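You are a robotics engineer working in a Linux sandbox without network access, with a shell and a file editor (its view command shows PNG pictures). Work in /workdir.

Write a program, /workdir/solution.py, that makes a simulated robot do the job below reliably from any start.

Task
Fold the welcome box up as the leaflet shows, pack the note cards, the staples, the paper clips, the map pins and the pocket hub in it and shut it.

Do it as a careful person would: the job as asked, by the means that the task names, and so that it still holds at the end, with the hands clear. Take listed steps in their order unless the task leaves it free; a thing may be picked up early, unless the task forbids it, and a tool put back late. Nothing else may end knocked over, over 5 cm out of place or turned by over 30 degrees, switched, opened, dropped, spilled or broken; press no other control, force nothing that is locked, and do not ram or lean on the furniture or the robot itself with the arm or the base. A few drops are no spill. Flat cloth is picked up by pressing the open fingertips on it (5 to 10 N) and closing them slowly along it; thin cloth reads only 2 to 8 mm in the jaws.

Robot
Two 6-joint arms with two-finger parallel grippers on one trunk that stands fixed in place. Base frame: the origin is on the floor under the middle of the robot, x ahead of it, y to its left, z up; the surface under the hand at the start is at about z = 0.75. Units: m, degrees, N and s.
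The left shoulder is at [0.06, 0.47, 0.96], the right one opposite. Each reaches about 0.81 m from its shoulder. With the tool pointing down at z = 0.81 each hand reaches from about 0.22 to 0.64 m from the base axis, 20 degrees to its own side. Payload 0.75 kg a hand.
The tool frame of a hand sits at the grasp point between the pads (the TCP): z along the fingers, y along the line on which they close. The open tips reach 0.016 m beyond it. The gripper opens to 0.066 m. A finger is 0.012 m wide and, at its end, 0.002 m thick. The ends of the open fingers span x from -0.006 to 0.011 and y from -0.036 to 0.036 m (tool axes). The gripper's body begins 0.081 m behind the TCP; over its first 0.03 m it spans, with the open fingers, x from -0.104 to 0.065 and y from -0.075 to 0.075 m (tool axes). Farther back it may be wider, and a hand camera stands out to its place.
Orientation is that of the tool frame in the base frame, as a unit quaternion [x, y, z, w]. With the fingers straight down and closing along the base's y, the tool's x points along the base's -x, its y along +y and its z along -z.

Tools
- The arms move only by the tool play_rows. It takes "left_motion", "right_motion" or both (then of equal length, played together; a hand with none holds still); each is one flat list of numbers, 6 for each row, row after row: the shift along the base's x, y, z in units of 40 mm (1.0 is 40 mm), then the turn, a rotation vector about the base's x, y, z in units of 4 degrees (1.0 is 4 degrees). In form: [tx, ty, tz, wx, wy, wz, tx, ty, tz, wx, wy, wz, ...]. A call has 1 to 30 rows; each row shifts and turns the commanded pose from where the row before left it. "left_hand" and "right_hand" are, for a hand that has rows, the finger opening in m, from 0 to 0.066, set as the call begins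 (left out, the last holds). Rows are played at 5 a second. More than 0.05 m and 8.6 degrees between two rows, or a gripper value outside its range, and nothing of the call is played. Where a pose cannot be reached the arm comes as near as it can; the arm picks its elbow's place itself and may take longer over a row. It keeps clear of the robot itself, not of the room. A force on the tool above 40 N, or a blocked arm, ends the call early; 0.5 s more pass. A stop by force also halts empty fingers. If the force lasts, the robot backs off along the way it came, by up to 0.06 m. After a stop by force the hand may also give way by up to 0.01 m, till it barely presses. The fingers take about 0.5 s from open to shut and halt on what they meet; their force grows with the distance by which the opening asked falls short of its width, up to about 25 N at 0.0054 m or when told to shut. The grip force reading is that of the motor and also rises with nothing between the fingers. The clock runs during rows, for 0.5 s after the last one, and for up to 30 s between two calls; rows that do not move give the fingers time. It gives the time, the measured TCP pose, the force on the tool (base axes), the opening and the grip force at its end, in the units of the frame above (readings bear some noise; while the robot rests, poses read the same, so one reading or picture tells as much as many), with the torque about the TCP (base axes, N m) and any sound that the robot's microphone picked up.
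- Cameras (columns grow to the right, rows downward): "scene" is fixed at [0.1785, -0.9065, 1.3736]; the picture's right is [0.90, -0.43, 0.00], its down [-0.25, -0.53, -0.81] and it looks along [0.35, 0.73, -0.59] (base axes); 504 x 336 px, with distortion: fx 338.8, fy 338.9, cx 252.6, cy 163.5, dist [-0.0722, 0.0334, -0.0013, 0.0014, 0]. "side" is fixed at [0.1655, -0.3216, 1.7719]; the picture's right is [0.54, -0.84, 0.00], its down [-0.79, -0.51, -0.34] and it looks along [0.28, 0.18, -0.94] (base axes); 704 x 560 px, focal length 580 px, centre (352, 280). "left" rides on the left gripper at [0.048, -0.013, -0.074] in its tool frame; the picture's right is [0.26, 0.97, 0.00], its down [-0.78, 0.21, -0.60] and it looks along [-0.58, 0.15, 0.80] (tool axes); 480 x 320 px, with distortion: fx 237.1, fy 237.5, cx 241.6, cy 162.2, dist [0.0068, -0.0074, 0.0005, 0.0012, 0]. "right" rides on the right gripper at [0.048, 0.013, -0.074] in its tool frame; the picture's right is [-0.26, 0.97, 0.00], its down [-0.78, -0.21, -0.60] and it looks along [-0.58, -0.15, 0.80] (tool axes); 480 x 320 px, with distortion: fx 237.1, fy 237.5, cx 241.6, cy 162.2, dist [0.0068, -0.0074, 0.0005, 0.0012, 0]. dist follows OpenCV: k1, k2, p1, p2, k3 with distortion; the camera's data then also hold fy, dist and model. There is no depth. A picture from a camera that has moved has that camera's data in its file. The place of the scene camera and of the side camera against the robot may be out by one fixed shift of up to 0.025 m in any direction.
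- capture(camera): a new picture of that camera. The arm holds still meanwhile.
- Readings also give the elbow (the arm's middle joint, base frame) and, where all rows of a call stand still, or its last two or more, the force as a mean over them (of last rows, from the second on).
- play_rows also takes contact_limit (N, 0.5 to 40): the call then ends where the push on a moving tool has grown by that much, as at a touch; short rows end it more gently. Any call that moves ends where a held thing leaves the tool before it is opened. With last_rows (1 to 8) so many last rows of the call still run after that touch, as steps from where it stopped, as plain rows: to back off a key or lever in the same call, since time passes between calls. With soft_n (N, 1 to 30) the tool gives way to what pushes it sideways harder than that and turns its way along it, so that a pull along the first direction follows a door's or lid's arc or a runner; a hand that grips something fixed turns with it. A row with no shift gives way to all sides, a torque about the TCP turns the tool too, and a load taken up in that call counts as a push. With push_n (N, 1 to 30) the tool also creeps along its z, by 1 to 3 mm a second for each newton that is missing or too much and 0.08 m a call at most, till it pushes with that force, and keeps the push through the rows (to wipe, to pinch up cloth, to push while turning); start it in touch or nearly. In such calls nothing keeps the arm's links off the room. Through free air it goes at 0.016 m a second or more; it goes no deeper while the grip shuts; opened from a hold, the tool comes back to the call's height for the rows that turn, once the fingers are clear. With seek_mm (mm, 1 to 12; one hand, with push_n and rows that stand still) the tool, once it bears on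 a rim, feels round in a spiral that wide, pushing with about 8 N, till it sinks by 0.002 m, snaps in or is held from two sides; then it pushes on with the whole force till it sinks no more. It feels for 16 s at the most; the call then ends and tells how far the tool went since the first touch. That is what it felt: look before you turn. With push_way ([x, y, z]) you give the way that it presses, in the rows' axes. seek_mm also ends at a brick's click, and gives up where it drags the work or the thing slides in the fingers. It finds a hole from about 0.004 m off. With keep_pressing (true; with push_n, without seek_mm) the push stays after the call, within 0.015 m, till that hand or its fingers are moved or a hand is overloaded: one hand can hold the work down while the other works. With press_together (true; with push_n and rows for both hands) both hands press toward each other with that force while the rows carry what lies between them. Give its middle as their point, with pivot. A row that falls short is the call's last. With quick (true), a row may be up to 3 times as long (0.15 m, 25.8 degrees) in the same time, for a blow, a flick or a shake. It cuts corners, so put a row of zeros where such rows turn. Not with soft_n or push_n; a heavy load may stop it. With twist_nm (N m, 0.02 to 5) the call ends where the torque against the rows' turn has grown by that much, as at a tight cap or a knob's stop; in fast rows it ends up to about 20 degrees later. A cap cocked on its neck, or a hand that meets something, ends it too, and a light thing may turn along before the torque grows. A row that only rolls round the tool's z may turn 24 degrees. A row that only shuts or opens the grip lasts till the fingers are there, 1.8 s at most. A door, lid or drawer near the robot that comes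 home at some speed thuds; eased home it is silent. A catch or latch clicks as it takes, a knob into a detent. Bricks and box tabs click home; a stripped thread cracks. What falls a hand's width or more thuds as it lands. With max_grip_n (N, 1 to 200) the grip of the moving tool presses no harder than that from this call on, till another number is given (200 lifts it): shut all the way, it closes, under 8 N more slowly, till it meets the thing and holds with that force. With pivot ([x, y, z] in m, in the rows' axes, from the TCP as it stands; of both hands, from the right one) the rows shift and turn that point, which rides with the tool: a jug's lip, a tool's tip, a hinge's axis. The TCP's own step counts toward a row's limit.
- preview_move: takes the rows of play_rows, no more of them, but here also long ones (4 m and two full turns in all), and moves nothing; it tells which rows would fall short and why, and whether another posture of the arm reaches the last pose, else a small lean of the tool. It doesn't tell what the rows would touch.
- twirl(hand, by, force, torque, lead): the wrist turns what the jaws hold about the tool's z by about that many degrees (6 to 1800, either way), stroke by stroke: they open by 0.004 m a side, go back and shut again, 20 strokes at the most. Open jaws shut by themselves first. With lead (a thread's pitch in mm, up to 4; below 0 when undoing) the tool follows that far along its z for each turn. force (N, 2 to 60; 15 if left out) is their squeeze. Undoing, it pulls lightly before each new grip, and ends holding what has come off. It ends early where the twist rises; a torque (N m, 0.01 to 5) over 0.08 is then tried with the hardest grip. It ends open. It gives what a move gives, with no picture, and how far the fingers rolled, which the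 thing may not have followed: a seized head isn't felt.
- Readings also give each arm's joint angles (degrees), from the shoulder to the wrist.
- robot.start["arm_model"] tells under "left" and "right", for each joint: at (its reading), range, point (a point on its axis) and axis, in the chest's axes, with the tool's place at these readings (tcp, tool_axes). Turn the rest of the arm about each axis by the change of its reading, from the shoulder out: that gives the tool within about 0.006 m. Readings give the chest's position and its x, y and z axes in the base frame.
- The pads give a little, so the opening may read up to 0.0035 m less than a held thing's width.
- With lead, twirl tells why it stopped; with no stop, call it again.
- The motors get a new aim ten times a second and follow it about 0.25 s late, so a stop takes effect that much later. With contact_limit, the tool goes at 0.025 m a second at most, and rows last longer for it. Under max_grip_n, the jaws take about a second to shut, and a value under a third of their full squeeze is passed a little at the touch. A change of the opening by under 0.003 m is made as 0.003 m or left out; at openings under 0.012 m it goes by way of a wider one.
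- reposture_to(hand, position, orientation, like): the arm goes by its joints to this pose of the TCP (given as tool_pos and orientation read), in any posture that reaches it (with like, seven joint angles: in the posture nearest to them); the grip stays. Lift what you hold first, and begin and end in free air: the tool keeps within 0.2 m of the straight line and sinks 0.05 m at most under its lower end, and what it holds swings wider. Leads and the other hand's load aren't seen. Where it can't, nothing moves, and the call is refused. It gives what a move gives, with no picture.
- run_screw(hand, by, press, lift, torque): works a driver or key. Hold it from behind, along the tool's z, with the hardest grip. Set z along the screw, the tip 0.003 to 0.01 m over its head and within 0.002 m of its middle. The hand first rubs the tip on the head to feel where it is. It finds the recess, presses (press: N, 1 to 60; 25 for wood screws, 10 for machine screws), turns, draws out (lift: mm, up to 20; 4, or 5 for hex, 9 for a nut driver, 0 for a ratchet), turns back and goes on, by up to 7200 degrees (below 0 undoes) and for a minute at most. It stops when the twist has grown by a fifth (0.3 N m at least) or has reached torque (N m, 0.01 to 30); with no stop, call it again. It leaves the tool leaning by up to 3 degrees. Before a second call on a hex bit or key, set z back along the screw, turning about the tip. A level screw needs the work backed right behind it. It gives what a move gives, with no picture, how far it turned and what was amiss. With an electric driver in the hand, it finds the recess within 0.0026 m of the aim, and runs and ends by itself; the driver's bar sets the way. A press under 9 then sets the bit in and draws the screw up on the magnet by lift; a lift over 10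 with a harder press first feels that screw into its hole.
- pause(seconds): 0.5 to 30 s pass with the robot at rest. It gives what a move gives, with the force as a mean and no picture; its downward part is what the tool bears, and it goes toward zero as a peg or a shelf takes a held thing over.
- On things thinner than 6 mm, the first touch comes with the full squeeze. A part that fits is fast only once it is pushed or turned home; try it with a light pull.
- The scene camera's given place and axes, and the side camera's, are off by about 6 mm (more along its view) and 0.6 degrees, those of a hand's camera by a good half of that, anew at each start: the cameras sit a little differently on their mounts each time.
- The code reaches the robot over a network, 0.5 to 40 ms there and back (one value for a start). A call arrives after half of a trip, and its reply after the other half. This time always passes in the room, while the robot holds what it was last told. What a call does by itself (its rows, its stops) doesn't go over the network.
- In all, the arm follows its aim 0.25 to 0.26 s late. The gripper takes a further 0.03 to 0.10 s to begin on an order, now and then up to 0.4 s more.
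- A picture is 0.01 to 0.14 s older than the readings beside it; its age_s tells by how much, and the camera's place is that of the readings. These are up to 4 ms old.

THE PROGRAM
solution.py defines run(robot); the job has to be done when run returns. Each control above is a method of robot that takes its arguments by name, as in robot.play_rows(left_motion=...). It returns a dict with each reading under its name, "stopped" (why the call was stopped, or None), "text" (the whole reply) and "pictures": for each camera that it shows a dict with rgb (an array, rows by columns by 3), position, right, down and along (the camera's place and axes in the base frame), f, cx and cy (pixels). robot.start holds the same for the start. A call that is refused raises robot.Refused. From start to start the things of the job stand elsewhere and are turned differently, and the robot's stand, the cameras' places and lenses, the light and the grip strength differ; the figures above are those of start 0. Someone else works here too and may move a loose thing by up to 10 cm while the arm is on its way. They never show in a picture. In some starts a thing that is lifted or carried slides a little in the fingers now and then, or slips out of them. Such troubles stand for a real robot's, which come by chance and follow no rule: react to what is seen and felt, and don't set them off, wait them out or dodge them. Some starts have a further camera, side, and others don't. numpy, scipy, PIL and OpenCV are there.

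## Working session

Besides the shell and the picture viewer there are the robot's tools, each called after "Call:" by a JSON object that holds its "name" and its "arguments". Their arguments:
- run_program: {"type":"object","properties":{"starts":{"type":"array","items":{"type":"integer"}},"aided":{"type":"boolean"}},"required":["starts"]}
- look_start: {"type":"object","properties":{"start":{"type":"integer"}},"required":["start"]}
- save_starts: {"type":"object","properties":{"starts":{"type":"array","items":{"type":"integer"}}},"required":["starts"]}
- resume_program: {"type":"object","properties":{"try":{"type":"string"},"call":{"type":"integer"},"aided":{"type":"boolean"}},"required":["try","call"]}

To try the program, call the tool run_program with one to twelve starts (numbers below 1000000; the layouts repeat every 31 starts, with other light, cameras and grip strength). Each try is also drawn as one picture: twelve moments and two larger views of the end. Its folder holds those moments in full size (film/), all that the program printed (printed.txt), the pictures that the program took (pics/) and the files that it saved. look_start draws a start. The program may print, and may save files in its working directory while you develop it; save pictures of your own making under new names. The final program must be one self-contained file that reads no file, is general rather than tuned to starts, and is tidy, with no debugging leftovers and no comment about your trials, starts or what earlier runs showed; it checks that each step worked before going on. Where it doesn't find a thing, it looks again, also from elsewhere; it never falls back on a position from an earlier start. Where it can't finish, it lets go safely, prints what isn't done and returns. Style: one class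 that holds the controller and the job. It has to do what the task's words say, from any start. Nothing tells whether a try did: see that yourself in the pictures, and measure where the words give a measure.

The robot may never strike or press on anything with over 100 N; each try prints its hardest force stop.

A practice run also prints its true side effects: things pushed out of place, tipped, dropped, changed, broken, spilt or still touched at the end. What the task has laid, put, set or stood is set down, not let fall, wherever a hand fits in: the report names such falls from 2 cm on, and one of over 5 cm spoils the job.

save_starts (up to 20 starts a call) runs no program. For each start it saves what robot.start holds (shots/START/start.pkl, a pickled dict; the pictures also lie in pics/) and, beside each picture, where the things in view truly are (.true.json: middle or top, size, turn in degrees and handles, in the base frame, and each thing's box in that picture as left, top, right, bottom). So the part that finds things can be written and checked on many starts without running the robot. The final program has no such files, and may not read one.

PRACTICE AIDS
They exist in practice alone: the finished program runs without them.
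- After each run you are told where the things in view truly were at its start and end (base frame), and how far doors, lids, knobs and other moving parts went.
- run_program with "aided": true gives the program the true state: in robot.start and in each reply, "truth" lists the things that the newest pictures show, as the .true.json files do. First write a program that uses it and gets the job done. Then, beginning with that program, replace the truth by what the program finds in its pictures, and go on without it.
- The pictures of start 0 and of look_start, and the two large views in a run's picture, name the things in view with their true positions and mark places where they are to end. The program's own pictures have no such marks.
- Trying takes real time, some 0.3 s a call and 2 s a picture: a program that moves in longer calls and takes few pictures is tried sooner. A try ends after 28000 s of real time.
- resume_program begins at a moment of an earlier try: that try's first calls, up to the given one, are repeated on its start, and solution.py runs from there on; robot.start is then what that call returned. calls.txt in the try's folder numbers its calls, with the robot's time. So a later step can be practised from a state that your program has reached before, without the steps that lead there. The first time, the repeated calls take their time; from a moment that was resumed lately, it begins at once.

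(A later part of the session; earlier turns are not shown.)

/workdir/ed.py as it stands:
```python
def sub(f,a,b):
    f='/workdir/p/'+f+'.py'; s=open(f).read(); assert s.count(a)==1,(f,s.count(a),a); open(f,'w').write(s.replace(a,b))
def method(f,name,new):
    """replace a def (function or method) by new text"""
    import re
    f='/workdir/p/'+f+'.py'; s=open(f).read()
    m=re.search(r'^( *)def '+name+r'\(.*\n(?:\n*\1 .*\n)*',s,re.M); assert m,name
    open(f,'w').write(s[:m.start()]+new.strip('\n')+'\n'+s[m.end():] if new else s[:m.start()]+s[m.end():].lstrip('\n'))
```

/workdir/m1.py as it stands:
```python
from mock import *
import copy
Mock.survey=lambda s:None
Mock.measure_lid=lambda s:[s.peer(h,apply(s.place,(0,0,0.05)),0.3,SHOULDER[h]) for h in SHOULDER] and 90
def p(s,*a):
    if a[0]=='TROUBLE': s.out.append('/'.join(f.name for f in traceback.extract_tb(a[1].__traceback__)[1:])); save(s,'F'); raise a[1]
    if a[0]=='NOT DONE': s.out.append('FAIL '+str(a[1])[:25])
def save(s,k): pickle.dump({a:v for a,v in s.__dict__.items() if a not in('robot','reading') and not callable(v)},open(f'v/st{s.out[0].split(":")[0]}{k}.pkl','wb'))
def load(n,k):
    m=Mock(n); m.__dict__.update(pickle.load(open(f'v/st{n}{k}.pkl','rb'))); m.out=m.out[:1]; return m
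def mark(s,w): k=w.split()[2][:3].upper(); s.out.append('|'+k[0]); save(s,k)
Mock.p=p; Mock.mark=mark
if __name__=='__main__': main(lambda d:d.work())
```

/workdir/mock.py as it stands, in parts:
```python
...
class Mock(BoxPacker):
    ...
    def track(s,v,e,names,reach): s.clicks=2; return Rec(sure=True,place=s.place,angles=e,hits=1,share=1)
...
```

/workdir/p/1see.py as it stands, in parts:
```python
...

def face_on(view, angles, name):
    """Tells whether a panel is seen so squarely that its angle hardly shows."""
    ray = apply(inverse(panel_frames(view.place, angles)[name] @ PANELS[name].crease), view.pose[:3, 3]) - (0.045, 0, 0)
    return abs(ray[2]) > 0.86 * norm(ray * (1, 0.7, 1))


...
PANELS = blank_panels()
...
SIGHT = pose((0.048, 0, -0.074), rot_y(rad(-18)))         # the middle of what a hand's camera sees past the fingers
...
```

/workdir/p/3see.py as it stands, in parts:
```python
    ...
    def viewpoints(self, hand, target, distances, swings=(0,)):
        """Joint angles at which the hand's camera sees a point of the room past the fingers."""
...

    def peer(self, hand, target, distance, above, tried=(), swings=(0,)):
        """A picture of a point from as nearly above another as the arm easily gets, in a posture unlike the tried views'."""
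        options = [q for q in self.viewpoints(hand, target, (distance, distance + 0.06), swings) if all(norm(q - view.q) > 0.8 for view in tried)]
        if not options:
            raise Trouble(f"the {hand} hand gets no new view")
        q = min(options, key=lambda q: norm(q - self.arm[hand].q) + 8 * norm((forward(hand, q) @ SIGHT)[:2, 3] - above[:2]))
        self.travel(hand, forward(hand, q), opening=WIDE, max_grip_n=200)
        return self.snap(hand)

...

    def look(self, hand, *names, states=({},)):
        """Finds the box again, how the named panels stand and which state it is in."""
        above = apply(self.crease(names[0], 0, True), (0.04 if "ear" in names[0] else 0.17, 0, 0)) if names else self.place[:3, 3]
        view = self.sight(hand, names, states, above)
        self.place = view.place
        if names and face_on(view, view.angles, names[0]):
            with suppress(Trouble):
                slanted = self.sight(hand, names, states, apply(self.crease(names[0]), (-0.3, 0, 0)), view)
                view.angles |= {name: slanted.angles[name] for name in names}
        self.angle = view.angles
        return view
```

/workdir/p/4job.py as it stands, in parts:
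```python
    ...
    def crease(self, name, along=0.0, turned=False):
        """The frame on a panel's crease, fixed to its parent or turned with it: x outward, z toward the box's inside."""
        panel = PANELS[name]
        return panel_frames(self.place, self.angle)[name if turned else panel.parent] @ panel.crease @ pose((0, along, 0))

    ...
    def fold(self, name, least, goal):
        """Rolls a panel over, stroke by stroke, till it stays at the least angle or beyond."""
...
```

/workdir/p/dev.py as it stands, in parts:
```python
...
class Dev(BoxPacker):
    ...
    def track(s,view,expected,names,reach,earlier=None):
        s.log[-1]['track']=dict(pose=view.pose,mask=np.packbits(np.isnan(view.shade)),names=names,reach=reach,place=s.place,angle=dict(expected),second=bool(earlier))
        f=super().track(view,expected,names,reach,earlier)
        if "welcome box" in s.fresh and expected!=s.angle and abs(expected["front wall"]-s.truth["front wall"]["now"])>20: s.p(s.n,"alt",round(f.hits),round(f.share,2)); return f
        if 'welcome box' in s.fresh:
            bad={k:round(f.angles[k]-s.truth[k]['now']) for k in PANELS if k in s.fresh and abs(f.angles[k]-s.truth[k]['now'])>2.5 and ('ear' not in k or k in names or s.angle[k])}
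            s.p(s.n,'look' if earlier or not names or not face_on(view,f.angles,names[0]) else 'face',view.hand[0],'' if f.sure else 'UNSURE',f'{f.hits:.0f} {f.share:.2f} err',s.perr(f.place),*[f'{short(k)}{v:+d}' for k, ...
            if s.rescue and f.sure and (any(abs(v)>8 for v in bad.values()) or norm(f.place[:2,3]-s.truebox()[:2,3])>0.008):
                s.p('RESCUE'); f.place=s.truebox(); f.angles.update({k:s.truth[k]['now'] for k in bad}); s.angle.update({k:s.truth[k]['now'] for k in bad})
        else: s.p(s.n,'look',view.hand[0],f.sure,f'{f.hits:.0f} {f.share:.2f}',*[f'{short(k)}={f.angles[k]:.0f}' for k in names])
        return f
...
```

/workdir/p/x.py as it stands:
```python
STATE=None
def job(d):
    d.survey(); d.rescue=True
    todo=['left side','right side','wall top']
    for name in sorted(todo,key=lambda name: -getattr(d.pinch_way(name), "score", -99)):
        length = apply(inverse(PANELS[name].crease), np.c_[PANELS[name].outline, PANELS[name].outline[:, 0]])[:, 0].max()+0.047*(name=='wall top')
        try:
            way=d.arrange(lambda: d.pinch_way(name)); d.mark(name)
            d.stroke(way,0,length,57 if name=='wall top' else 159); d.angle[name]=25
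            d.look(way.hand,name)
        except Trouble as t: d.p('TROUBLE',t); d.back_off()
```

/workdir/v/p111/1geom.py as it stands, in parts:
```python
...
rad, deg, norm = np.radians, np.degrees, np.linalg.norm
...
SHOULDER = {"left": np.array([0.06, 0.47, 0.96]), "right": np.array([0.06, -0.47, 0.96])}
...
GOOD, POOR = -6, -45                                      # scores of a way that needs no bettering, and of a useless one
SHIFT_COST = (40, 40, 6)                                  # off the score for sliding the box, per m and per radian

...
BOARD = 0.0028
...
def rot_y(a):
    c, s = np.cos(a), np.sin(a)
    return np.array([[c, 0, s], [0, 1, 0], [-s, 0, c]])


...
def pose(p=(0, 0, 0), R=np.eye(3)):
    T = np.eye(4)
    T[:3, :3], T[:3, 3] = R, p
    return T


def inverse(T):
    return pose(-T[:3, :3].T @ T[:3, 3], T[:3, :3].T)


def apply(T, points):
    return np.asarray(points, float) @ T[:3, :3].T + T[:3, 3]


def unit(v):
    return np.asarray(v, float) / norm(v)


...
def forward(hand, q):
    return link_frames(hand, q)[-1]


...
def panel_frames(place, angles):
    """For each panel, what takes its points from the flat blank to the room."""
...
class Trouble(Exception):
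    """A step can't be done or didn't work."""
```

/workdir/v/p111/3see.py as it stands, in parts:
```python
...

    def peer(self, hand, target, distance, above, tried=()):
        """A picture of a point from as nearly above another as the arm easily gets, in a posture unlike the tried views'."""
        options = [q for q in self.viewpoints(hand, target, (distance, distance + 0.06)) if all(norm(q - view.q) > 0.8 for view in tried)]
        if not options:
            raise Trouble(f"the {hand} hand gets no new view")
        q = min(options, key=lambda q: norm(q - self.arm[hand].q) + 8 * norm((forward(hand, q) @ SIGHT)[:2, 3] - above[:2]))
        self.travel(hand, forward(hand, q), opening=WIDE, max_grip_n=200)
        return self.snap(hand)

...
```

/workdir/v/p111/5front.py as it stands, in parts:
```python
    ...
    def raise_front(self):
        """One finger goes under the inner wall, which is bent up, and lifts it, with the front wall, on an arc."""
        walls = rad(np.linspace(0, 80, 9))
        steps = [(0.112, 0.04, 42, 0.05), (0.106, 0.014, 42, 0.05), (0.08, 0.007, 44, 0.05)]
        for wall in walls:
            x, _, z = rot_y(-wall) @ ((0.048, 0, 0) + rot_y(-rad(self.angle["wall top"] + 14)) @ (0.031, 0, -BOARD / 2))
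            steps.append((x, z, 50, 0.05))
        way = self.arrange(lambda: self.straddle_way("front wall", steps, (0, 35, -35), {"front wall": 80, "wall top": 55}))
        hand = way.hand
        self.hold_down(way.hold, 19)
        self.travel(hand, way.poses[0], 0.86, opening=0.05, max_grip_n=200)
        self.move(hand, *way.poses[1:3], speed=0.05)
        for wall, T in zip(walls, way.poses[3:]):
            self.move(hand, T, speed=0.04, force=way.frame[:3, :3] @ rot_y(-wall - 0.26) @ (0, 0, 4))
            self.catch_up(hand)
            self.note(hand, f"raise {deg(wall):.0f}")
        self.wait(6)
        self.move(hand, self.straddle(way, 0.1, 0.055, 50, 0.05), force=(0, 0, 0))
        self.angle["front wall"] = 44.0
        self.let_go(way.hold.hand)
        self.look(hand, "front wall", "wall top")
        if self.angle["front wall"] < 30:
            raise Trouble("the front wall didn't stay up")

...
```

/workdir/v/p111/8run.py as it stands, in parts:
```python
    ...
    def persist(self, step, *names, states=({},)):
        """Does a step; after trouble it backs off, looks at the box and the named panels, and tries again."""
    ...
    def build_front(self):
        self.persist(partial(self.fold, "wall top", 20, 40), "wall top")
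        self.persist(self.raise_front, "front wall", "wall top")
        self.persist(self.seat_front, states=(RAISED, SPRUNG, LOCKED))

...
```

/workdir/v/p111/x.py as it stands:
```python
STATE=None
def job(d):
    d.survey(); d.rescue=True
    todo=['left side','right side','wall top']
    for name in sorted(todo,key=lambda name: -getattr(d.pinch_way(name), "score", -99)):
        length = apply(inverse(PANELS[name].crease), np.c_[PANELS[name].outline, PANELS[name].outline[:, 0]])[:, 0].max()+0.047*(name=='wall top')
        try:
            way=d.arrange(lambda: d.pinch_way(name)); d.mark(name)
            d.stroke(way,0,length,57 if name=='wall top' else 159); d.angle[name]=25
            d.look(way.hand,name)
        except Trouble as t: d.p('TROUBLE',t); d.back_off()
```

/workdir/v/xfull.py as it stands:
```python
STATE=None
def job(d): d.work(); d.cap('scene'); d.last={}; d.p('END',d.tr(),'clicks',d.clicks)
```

```bash
cd /workdir && python3 - <<'EOF'
from ed import *
sub('5front','''        walls = rad(np.linspace(0, 80, 9))
        steps = [(0.112, 0.04, 42, 0.05), (0.106, 0.014, 42, 0.05), (0.08, 0.007, 44, 0.05)]
        for wall in walls:
            x, _, z = rot_y(-wall) @ ((0.048, 0, 0) + rot_y(-rad(self.angle["wall top"] + 14)) @ (0.031, 0, -BOARD / 2))
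''','''        if self.angle["front wall"] < 8:
            self.fold("wall top", 14, 31)
        walls, top = rad(np.linspace(0, 80, 9)), self.angle["wall top"]
        height, lever = np.interp(top, (14, 30), (0.005, 0.01)), np.interp(top, (20, 50), (0.03, 0.016))
        steps = [(0.114, 0.04, 42, 0.05), (0.109, height, 42, 0.05), (0.05 + lever, 0.005, 44, 0.05)]
        for wall in walls:
            x, _, z = rot_y(-wall) @ ((0.048, 0, 0) + rot_y(-rad(top + 14)) @ (lever, 0, -BOARD / 2))
''')
sub('5front','"""One finger goes under the inner wall, which is bent up, and lifts it, with the front wall, on an arc."""','"""Bends the inner wall up; one finger goes under it and lifts it, with the front wall, on an arc."""')
sub('8run','''        self.persist(partial(self.fold, "wall top", 20, 40), "wall top")
''','')
EOF
cp v/xfull.py p/x.py; ./mk; cat mock.py | head -60; OMP_NUM_THREADS=1 python3 m1.py 0 4 | tail -12 | cut -c1-300
```

```text
from lib import *
import traceback
EDGE={}
class Mock(BoxPacker):
    def __init__(s,n):
        st=pickle.load(open(f'shots/{n}/start.pkl','rb')); super().__init__(Rec(start=st,Refused=KeyError)); s.out=[]; s.rows=0; s.tr=things(n)
        s.place=truebox(s.tr); V=[]
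        try: s.tray,s.near_limit,s.far_limit=pickle.load(open(f'v/map{n}.pkl','rb'))
        except OSError:
            for c in ('scene','side'):
                v=view_of(st['pictures'][c]); v.pose=s.place@inverse(search_box(v,[s.place],s.angle,0.06,0.004)[0])@v.pose; V.append(v)
            s.map_table(V)
            c=np.array([s.tr[k]['centre'] for k in ('note cards','map pins','pocket hub') if k in s.tr])
            if norm(s.tray[:2,3]-(c[0]+c[1:].mean(0))[:2]/2)>0.05:
                d=c[1:].mean(0)-c[0]; s.tray=pose((*(c[0]+c[1:].mean(0))[:2]/2,TABLE),rot_z(np.arctan2(d[1],d[0])+np.pi/2)); print('tray fixed',n)
            pickle.dump((s.tray,s.near_limit,s.far_limit),open(f'v/map{n}.pkl','wb'))
        for h in SHOULDER: s.park(h)
    def p(s,*a): pass
    def note(s,*a): pass
    def mark(s,*a): pass
    def play(s,hand,path,opening=None,force=None,**o):
        a=s.arm[hand]; a.q=path[-1]; s.rows+=len(path)+2.5
        if opening is not None: a.opening=opening
        if force is not None: a.force=np.array(force,float)
    def reposture(s,h,q): s.arm[h].q=q; s.out.append('REPOST')
    def joints(s,h): return s.arm[h].q
    def tool(s,h): return s.aim(h)
    def opening(s,h): return s.arm[h].opening
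    def true_up(s,h): pass
    def catch_up(s,h): pass
    def press(s,h,n): s.stay(h,4,force=(0,0,-n))
    def wait(s,t): s.rows+=5*t
    def snap(s,h): return Rec(q=s.arm[h].q)
    def track(s,v,e,names,reach): s.clicks=2; return Rec(sure=True,place=s.place,angles=e,hits=1,share=1)
    def shift_box(s,g): s.out.append(f'>({g[0,3]*100:.0f},{g[1,3]*100:.0f},{deg(heading(g))%360:.0f})'); super().shift_box(g)
    def arrange(s,*a):
        w=super().arrange(*a); t=f'{w.hand[0]}{-w.score:.0f}'
        if t!=s.out[-1]: s.out.append(t)
        return w
def dry(n):
    m=Mock(n); t=time.time(); m.out.append(f'{n}:({m.place[0,3]*100:.0f},{m.place[1,3]*100:.0f},{deg(heading(m.place))%360:.0f})')
    try: job(m)
    except Trouble as e: m.out.append('FAIL '+str(e)[:40]+' in '+'/'.join(f.name for f in traceback.extract_tb(e.__traceback__)[2:5]))
    return ' '.join(m.out)+f' T{m.rows/5:.0f} cpu{time.time()-t:.0f}'
def main(j):
    global job; job=j
    from multiprocessing import Pool
    cv2.setNumThreads(1)
    for r in Pool(2).imap(dry,[int(a) for a in sys.argv[1:]] or range(31)): print(r,flush=True)
def why(s,hand,poses,opening,others=(),touch=np.inf):
    path=joint_path(hand,in_rows(poses[0],poses,0.2,40))
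    if path is None: return print('nopath',[None if joints_for(hand,T) is None else deg(joints_for(hand,T)).round().astype(int).tolist() for T in (poses[0],poses[len(poses)//2],poses[-1])])
    f,b=(np.vstack(p) for p in zip(*[arm_points(hand,q,opening) for q in path])); w=np.vstack([f,b]); l=np.vstack([f[f[:,2]>touch],b]); x,y,z=w.T
    g=dict(stand=np.maximum(x-.198,z-.865).min(),far=(np.interp(y,*s.far_limit)-x+.7*(z-TABLE)).min(),tray=(outside(apply(inverse(s.tray),w),-TRAY-(0,0,1),TRAY+(0,0,.018))-.004).min(),table=l[:,2].min()-TABLE-.002,edge=np.maximum(s.table_room(f)-.005,3*(f[:,2]-TABLE-.006)).min())
    for n,F in panel_frames(s.place,s.angle).items(): g[n]=outside(apply(inverse(F),l),*PANELS[n].extent).min()-.005
    if len(others): g['other']=cKDTree(others).query(w)[0].min()-.04
    q=deg(path); print({k:round(v*1000) for k,v in g.items() if v<.008},'jr',round(min(map(joint_room,path))),'q5',q[:,4].min().round(),'q3',q[:,2].min().round(),'swing',np.abs(np.diff(q,axis=0)).sum().round()); return path
def resumed(run,call):
    m=Mock(int(run.split('start')[1])%31); st=pickle.load(open(f'runs/{run}/states.pkl','rb'))[call]
    m.__dict__.update({k:v for k,v in st.items() if k not in('n',)}); m.out=['']; return mmultiprocessing.pool.RemoteTraceback: 
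"""
Traceback (most recent call last):
  File "/workdir/mock.py", line 42, in dry
    try: job(m)
         ~~~^^^
  File "/workdir/m1.py", line 13, in <lambda>
    if __name__=='__main__': main(lambda d:d.work())
                                           ~~~~~~^^
  File "<string>", line 1143, in work
  File "<string>", line 1136, in <lambda>
  File "<string>", line 723, in fold_pair
  File "<string>", line 1118, in persist
  File "<string>", line 723, in <lambda>
  File "<string>", line 617, in fold
  File "<string>", line 471, in look
  File "<string>", line 460, in sight
  File "<string>", line 460, in <genexpr>
TypeError: Mock.track() takes 5 positional arguments but 6 were given
"""

The above exception was the direct cause of the following exception:

Traceback (most recent call last):
  File "/workdir/m1.py", line 13, in <module>
    if __name__=='__main__': main(lambda d:d.work())
                             ~~~~^^^^^^^^^^^^^^^^^^^
  File "/workdir/mock.py", line 49, in main
    for r in Pool(2).imap(dry,[int(a) for a in sys.argv[1:]] or range(31)): print(r,flush=True)
             ~~~~~~~~~~~~^^^^^^^^^^^^^^^^^^^^^^^^^^^^^^^^^^^^^^^^^^^^^^^^^
TypeError: Mock.track() takes 5 positional arguments but 6 were given
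```

```bash
cd /workdir && sed -i 's/def snap(s,h): return Rec(q=s.arm\[h\].q)/def snap(s,h): return Rec(q=s.arm[h].q,pose=s.aim(h)@SIGHT)/; s/def track(s,v,e,names,reach): s.clicks=2; return/def track(s,v,e,names,reach,earlier=None):\n        s.clicks=2\n        if earlier and len(sys.argv)==2: c=apply(inverse(s.crease(names[0])),v.pose[:3,3]); print(names[0],round(e[names[0]]),round(deg(np.arctan2(c[2],c[0]-.045))),round(c[1]*100))\n        return/' mock.py && OMP_NUM_THREADS=1 python3 m1.py 0 | tail -12 | cut -c1-400
```

```text
0:(35,-19,152) |B r3 >(39,-19,144) r3 |S r3 r8 r9 >(39,-16,176) r8 |E >(36,-16,184) r4 >(36,-19,184) l2 >(35,-13,160) l11 r0 |F >(42,-13,144) r4 >(44,-13,176) r3 >(41,-10,176) r5 r13 |B >(39,-7,168) l4 pins29/0 |M l2 ples10/0 |S >(35,-7,184) l4 lips18/0 |P l4 ards29/0 |N l11  hub29/9 |P r9 |L T1479 cpu19
```

```bash
cd /workdir && OMP_NUM_THREADS=1 python3 -u m1.py 0 | head -12 | cut -c1-100
```

```text
left side 15 125 -4
left side 44 125 -4
right side 15 122 9
wall top 15 128 -2
left lid wing 15 115 0
left lid wing 44 115 0
right lid wing 15 85 -2
lid flap 15 112 -11
lid flap 44 112 -11
back wall 13 104 -3
0:(35,-19,152) |B r3 >(39,-19,144) r3 |S r3 r8 r9 >(39,-16,176) r8 |E >(36,-16,184) r4 >(36,-19,184)
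```

```bash
cd /workdir && python3 - <<'EOF'
from ed import *
method('3see','sight','''
    def sight(self, hand, target, above, names, states, earlier=None):
        """A view of the box, with the place and the angles that it shows; in doubt, from elsewhere too."""
        views = []
        for distance, reach in ((0.3, 0.035), (0.3, 0.06), (0.38, 0.13), (0.33, 0.13), (0.27, 0.13))[:2 if earlier else 5]:
            views.append(view := self.peer(hand, target, distance, above, views))
            for reach in sorted({reach, max(reach, 0.08)}):
                fit = max((self.track(view, self.angle | state, names, reach, earlier) for state in states), key=lambda fit: fit.hits * fit.share)
                if fit.share > 0.68:
                    break
            if fit.sure:
                view.place, view.angles = fit.place, fit.angles
                return view
        raise Trouble("the box can't be made out")
''')
method('3see','look','''
    def look(self, hand, *names, states=({},)):
        """Finds the box again, how the named panels stand and which state it is in."""
        frames = panel_frames(self.place, self.angle)
        target = np.mean([apply(frames[name], np.mean(PANELS[name].extent, 0)) for name in ("floor", *names[:1])], 0)
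        above = apply(self.crease(names[0], 0, True), (0.04 if "ear" in names[0] else 0.17, 0, 0)) if names else target
        view = self.sight(hand, target, above, names, states)
        self.place = view.place
        if names and squareness(view, view.angles, names[0], view.pose[:3, 3]) > FACE_ON:
            eyes = [(hand, (forward(hand, q) @ SIGHT)[:3, 3]) for hand in SHOULDER for q in self.viewpoints(hand, target, (0.3, 0.36))]
            hand, eye = min(eyes, key=lambda eye: squareness(view, view.angles, names[0], eye[1]))
            with suppress(Trouble):
                slanted = self.sight(hand, target, eye, names, states, view)
                view.angles |= {name: slanted.angles[name] for name in names}
        self.angle = view.angles
        return view
''')
sub('3see','def peer(self, hand, target, distance, above, tried=(), swings=(0,)):','def peer(self, hand, target, distance, above, tried=()):')
sub('3see','self.viewpoints(hand, target, (distance, distance + 0.06), swings)','self.viewpoints(hand, target, (distance, distance + 0.06))')
sub('3see','face_on(view, angles, name)','squareness(view, angles, name, view.pose[:3, 3]) > FACE_ON')
method('1see','face_on','''def squareness(view, angles, name, eye):
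    """How squarely a panel is seen from a point; near one, its angle hardly shows."""
    ray = apply(inverse(panel_frames(view.place, angles)[name] @ PANELS[name].crease), eye) - (0.045, 0, 0)
    return abs(ray[2]) / norm(ray * (1, 0.7, 1))
''')
sub('dev',"not face_on(view,f.angles,names[0])","squareness(view,f.angles,names[0],view.pose[:3,3])<FACE_ON")
sub('1geom','SHIFT_COST = ','FACE_ON = 0.87                                            # from this squareness on a panel is looked at aslant too\nSHIFT_COST = ')
EOF
sed -i 's/round(c\[1\]\*100))/round(c[1]*100),round(squareness(s,e,names[0],v.pose[:3,3]),2),end=" | ")/' mock.py; for n in 0 4 11; do OMP_NUM_THREADS=1 python3 -u m1.py $n | head -12 | cut -c1-400; done
```

```text
left side 15 146 14 0.71 | left side 44 108 -2 0.89 | right side 15 54 -14 0.57 | wall top 15 56 11 0.6 | left lid wing 15 147 23 0.65 | left lid wing 44 115 0 0.95 | right lid wing 15 82 -33 0.56 | lid flap 15 154 -12 0.63 | lid flap 44 112 -11 0.89 | back wall 13 146 -13 0.69 | 0:(35,-19,152) |B r3 >(39,-19,144) r3 |S r3 r8 r9 >(39,-16,176) r8 |E >(36,-16,184) r4 >(36,-19,184) l2 >(35,-13,160) l
left side 15 149 7 0.7 | left side 44 106 -3 0.88 | right side 15 51 -10 0.55 | right side 44 52 -10 0.03 | wall top 15 55 11 0.6 | left lid wing 15 144 28 0.64 | left lid wing 44 108 9 0.87 | right lid wing 15 94 -34 0.58 | lid flap 15 155 -8 0.62 | lid flap 44 113 -11 0.9 | back wall 13 147 -9 0.69 | 4:(36,-10,137) |B r2 >(37,-10,137) r2 |S r3 >(40,-7,129) r3 >(36,-19,153) r3 >(36,-13,153) l6 |E
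left side 15 117 -28 0.75 | right side 15 73 24 0.67 | right side 44 74 24 0.32 | wall top 15 150 1 0.69 | right lid wing 15 125 -16 0.9 | right lid wing 44 127 -16 0.94 | left lid wing 15 124 -16 0.86 | lid flap 15 66 -5 0.75 | lid flap 44 66 -5 0.28 | back wall 13 133 -21 0.73 | 11:(48,-32,31) |B r7 >(47,-35,63) r5 |S >(47,-32,47) r4 >(50,-29,39) r6 r3 >(45,-29,31) r5 |E r3 >(41,-20,31) r6 r1 |F
```

```bash
cd /workdir && python3 - <<'EOF'
from ed import *
method('1see','squareness','''def bearing(view, angles, name, eye=None):
    """The way from a panel's edge to the camera or another eye, in the panel's axes; along its crease counts less."""
    frame = panel_frames(view.place, angles)[name] @ PANELS[name].crease
    return unit((apply(inverse(frame), view.pose[:3, 3] if eye is None else eye) - (0.045, 0, 0)) * (1, 0.7, 1))


def face_on(view, angles, name):
    """Tells whether a panel is seen so squarely that its angle hardly shows."""
    return abs(bearing(view, angles, name)[2]) > 0.87
''')
sub('3see','squareness(view, angles, name, view.pose[:3, 3]) > FACE_ON','face_on(view, angles, name)')
sub('3see','squareness(view, view.angles, names[0], view.pose[:3, 3]) > FACE_ON:','face_on(view, view.angles, names[0]):\n            toward = partial(bearing, view, view.angles, names[0])')
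sub('3see','key=lambda eye: squareness(view, view.angles, names[0], eye[1]))','key=lambda eye: toward(eye[1]) @ toward())')
sub('dev',"squareness(view,f.angles,names[0],view.pose[:3,3])<FACE_ON","not face_on(view,f.angles,names[0])")
sub('1geom','FACE_ON = 0.87                                            # from this squareness on a panel is looked at aslant too\n','')
EOF
sed -i 's/squareness(s,e,names\[0\],v.pose\[:3,3\])/bearing(s,e,names[0],v.pose[:3,3])[2]/' mock.py; OMP_NUM_THREADS=1 python3 -u m1.py 4 | cut -c1-400; ./mk
```

```text
left side 15 149 7 0.7 | left side 44 148 7 0.94 | right side 15 51 -10 0.55 | right side 44 52 -10 0.03 | wall top 15 55 11 0.6 | left lid wing 15 144 28 0.64 | left lid wing 44 144 28 0.81 | right lid wing 15 94 -34 0.58 | lid flap 15 155 -8 0.62 | lid flap 44 154 -8 0.91 | back wall 13 147 -9 0.69 | 4:(36,-10,137) |B r2 >(37,-10,137) r2 |S r3 >(40,-7,129) r3 >(36,-19,153) r3 >(36,-13,153) l6 |E
```

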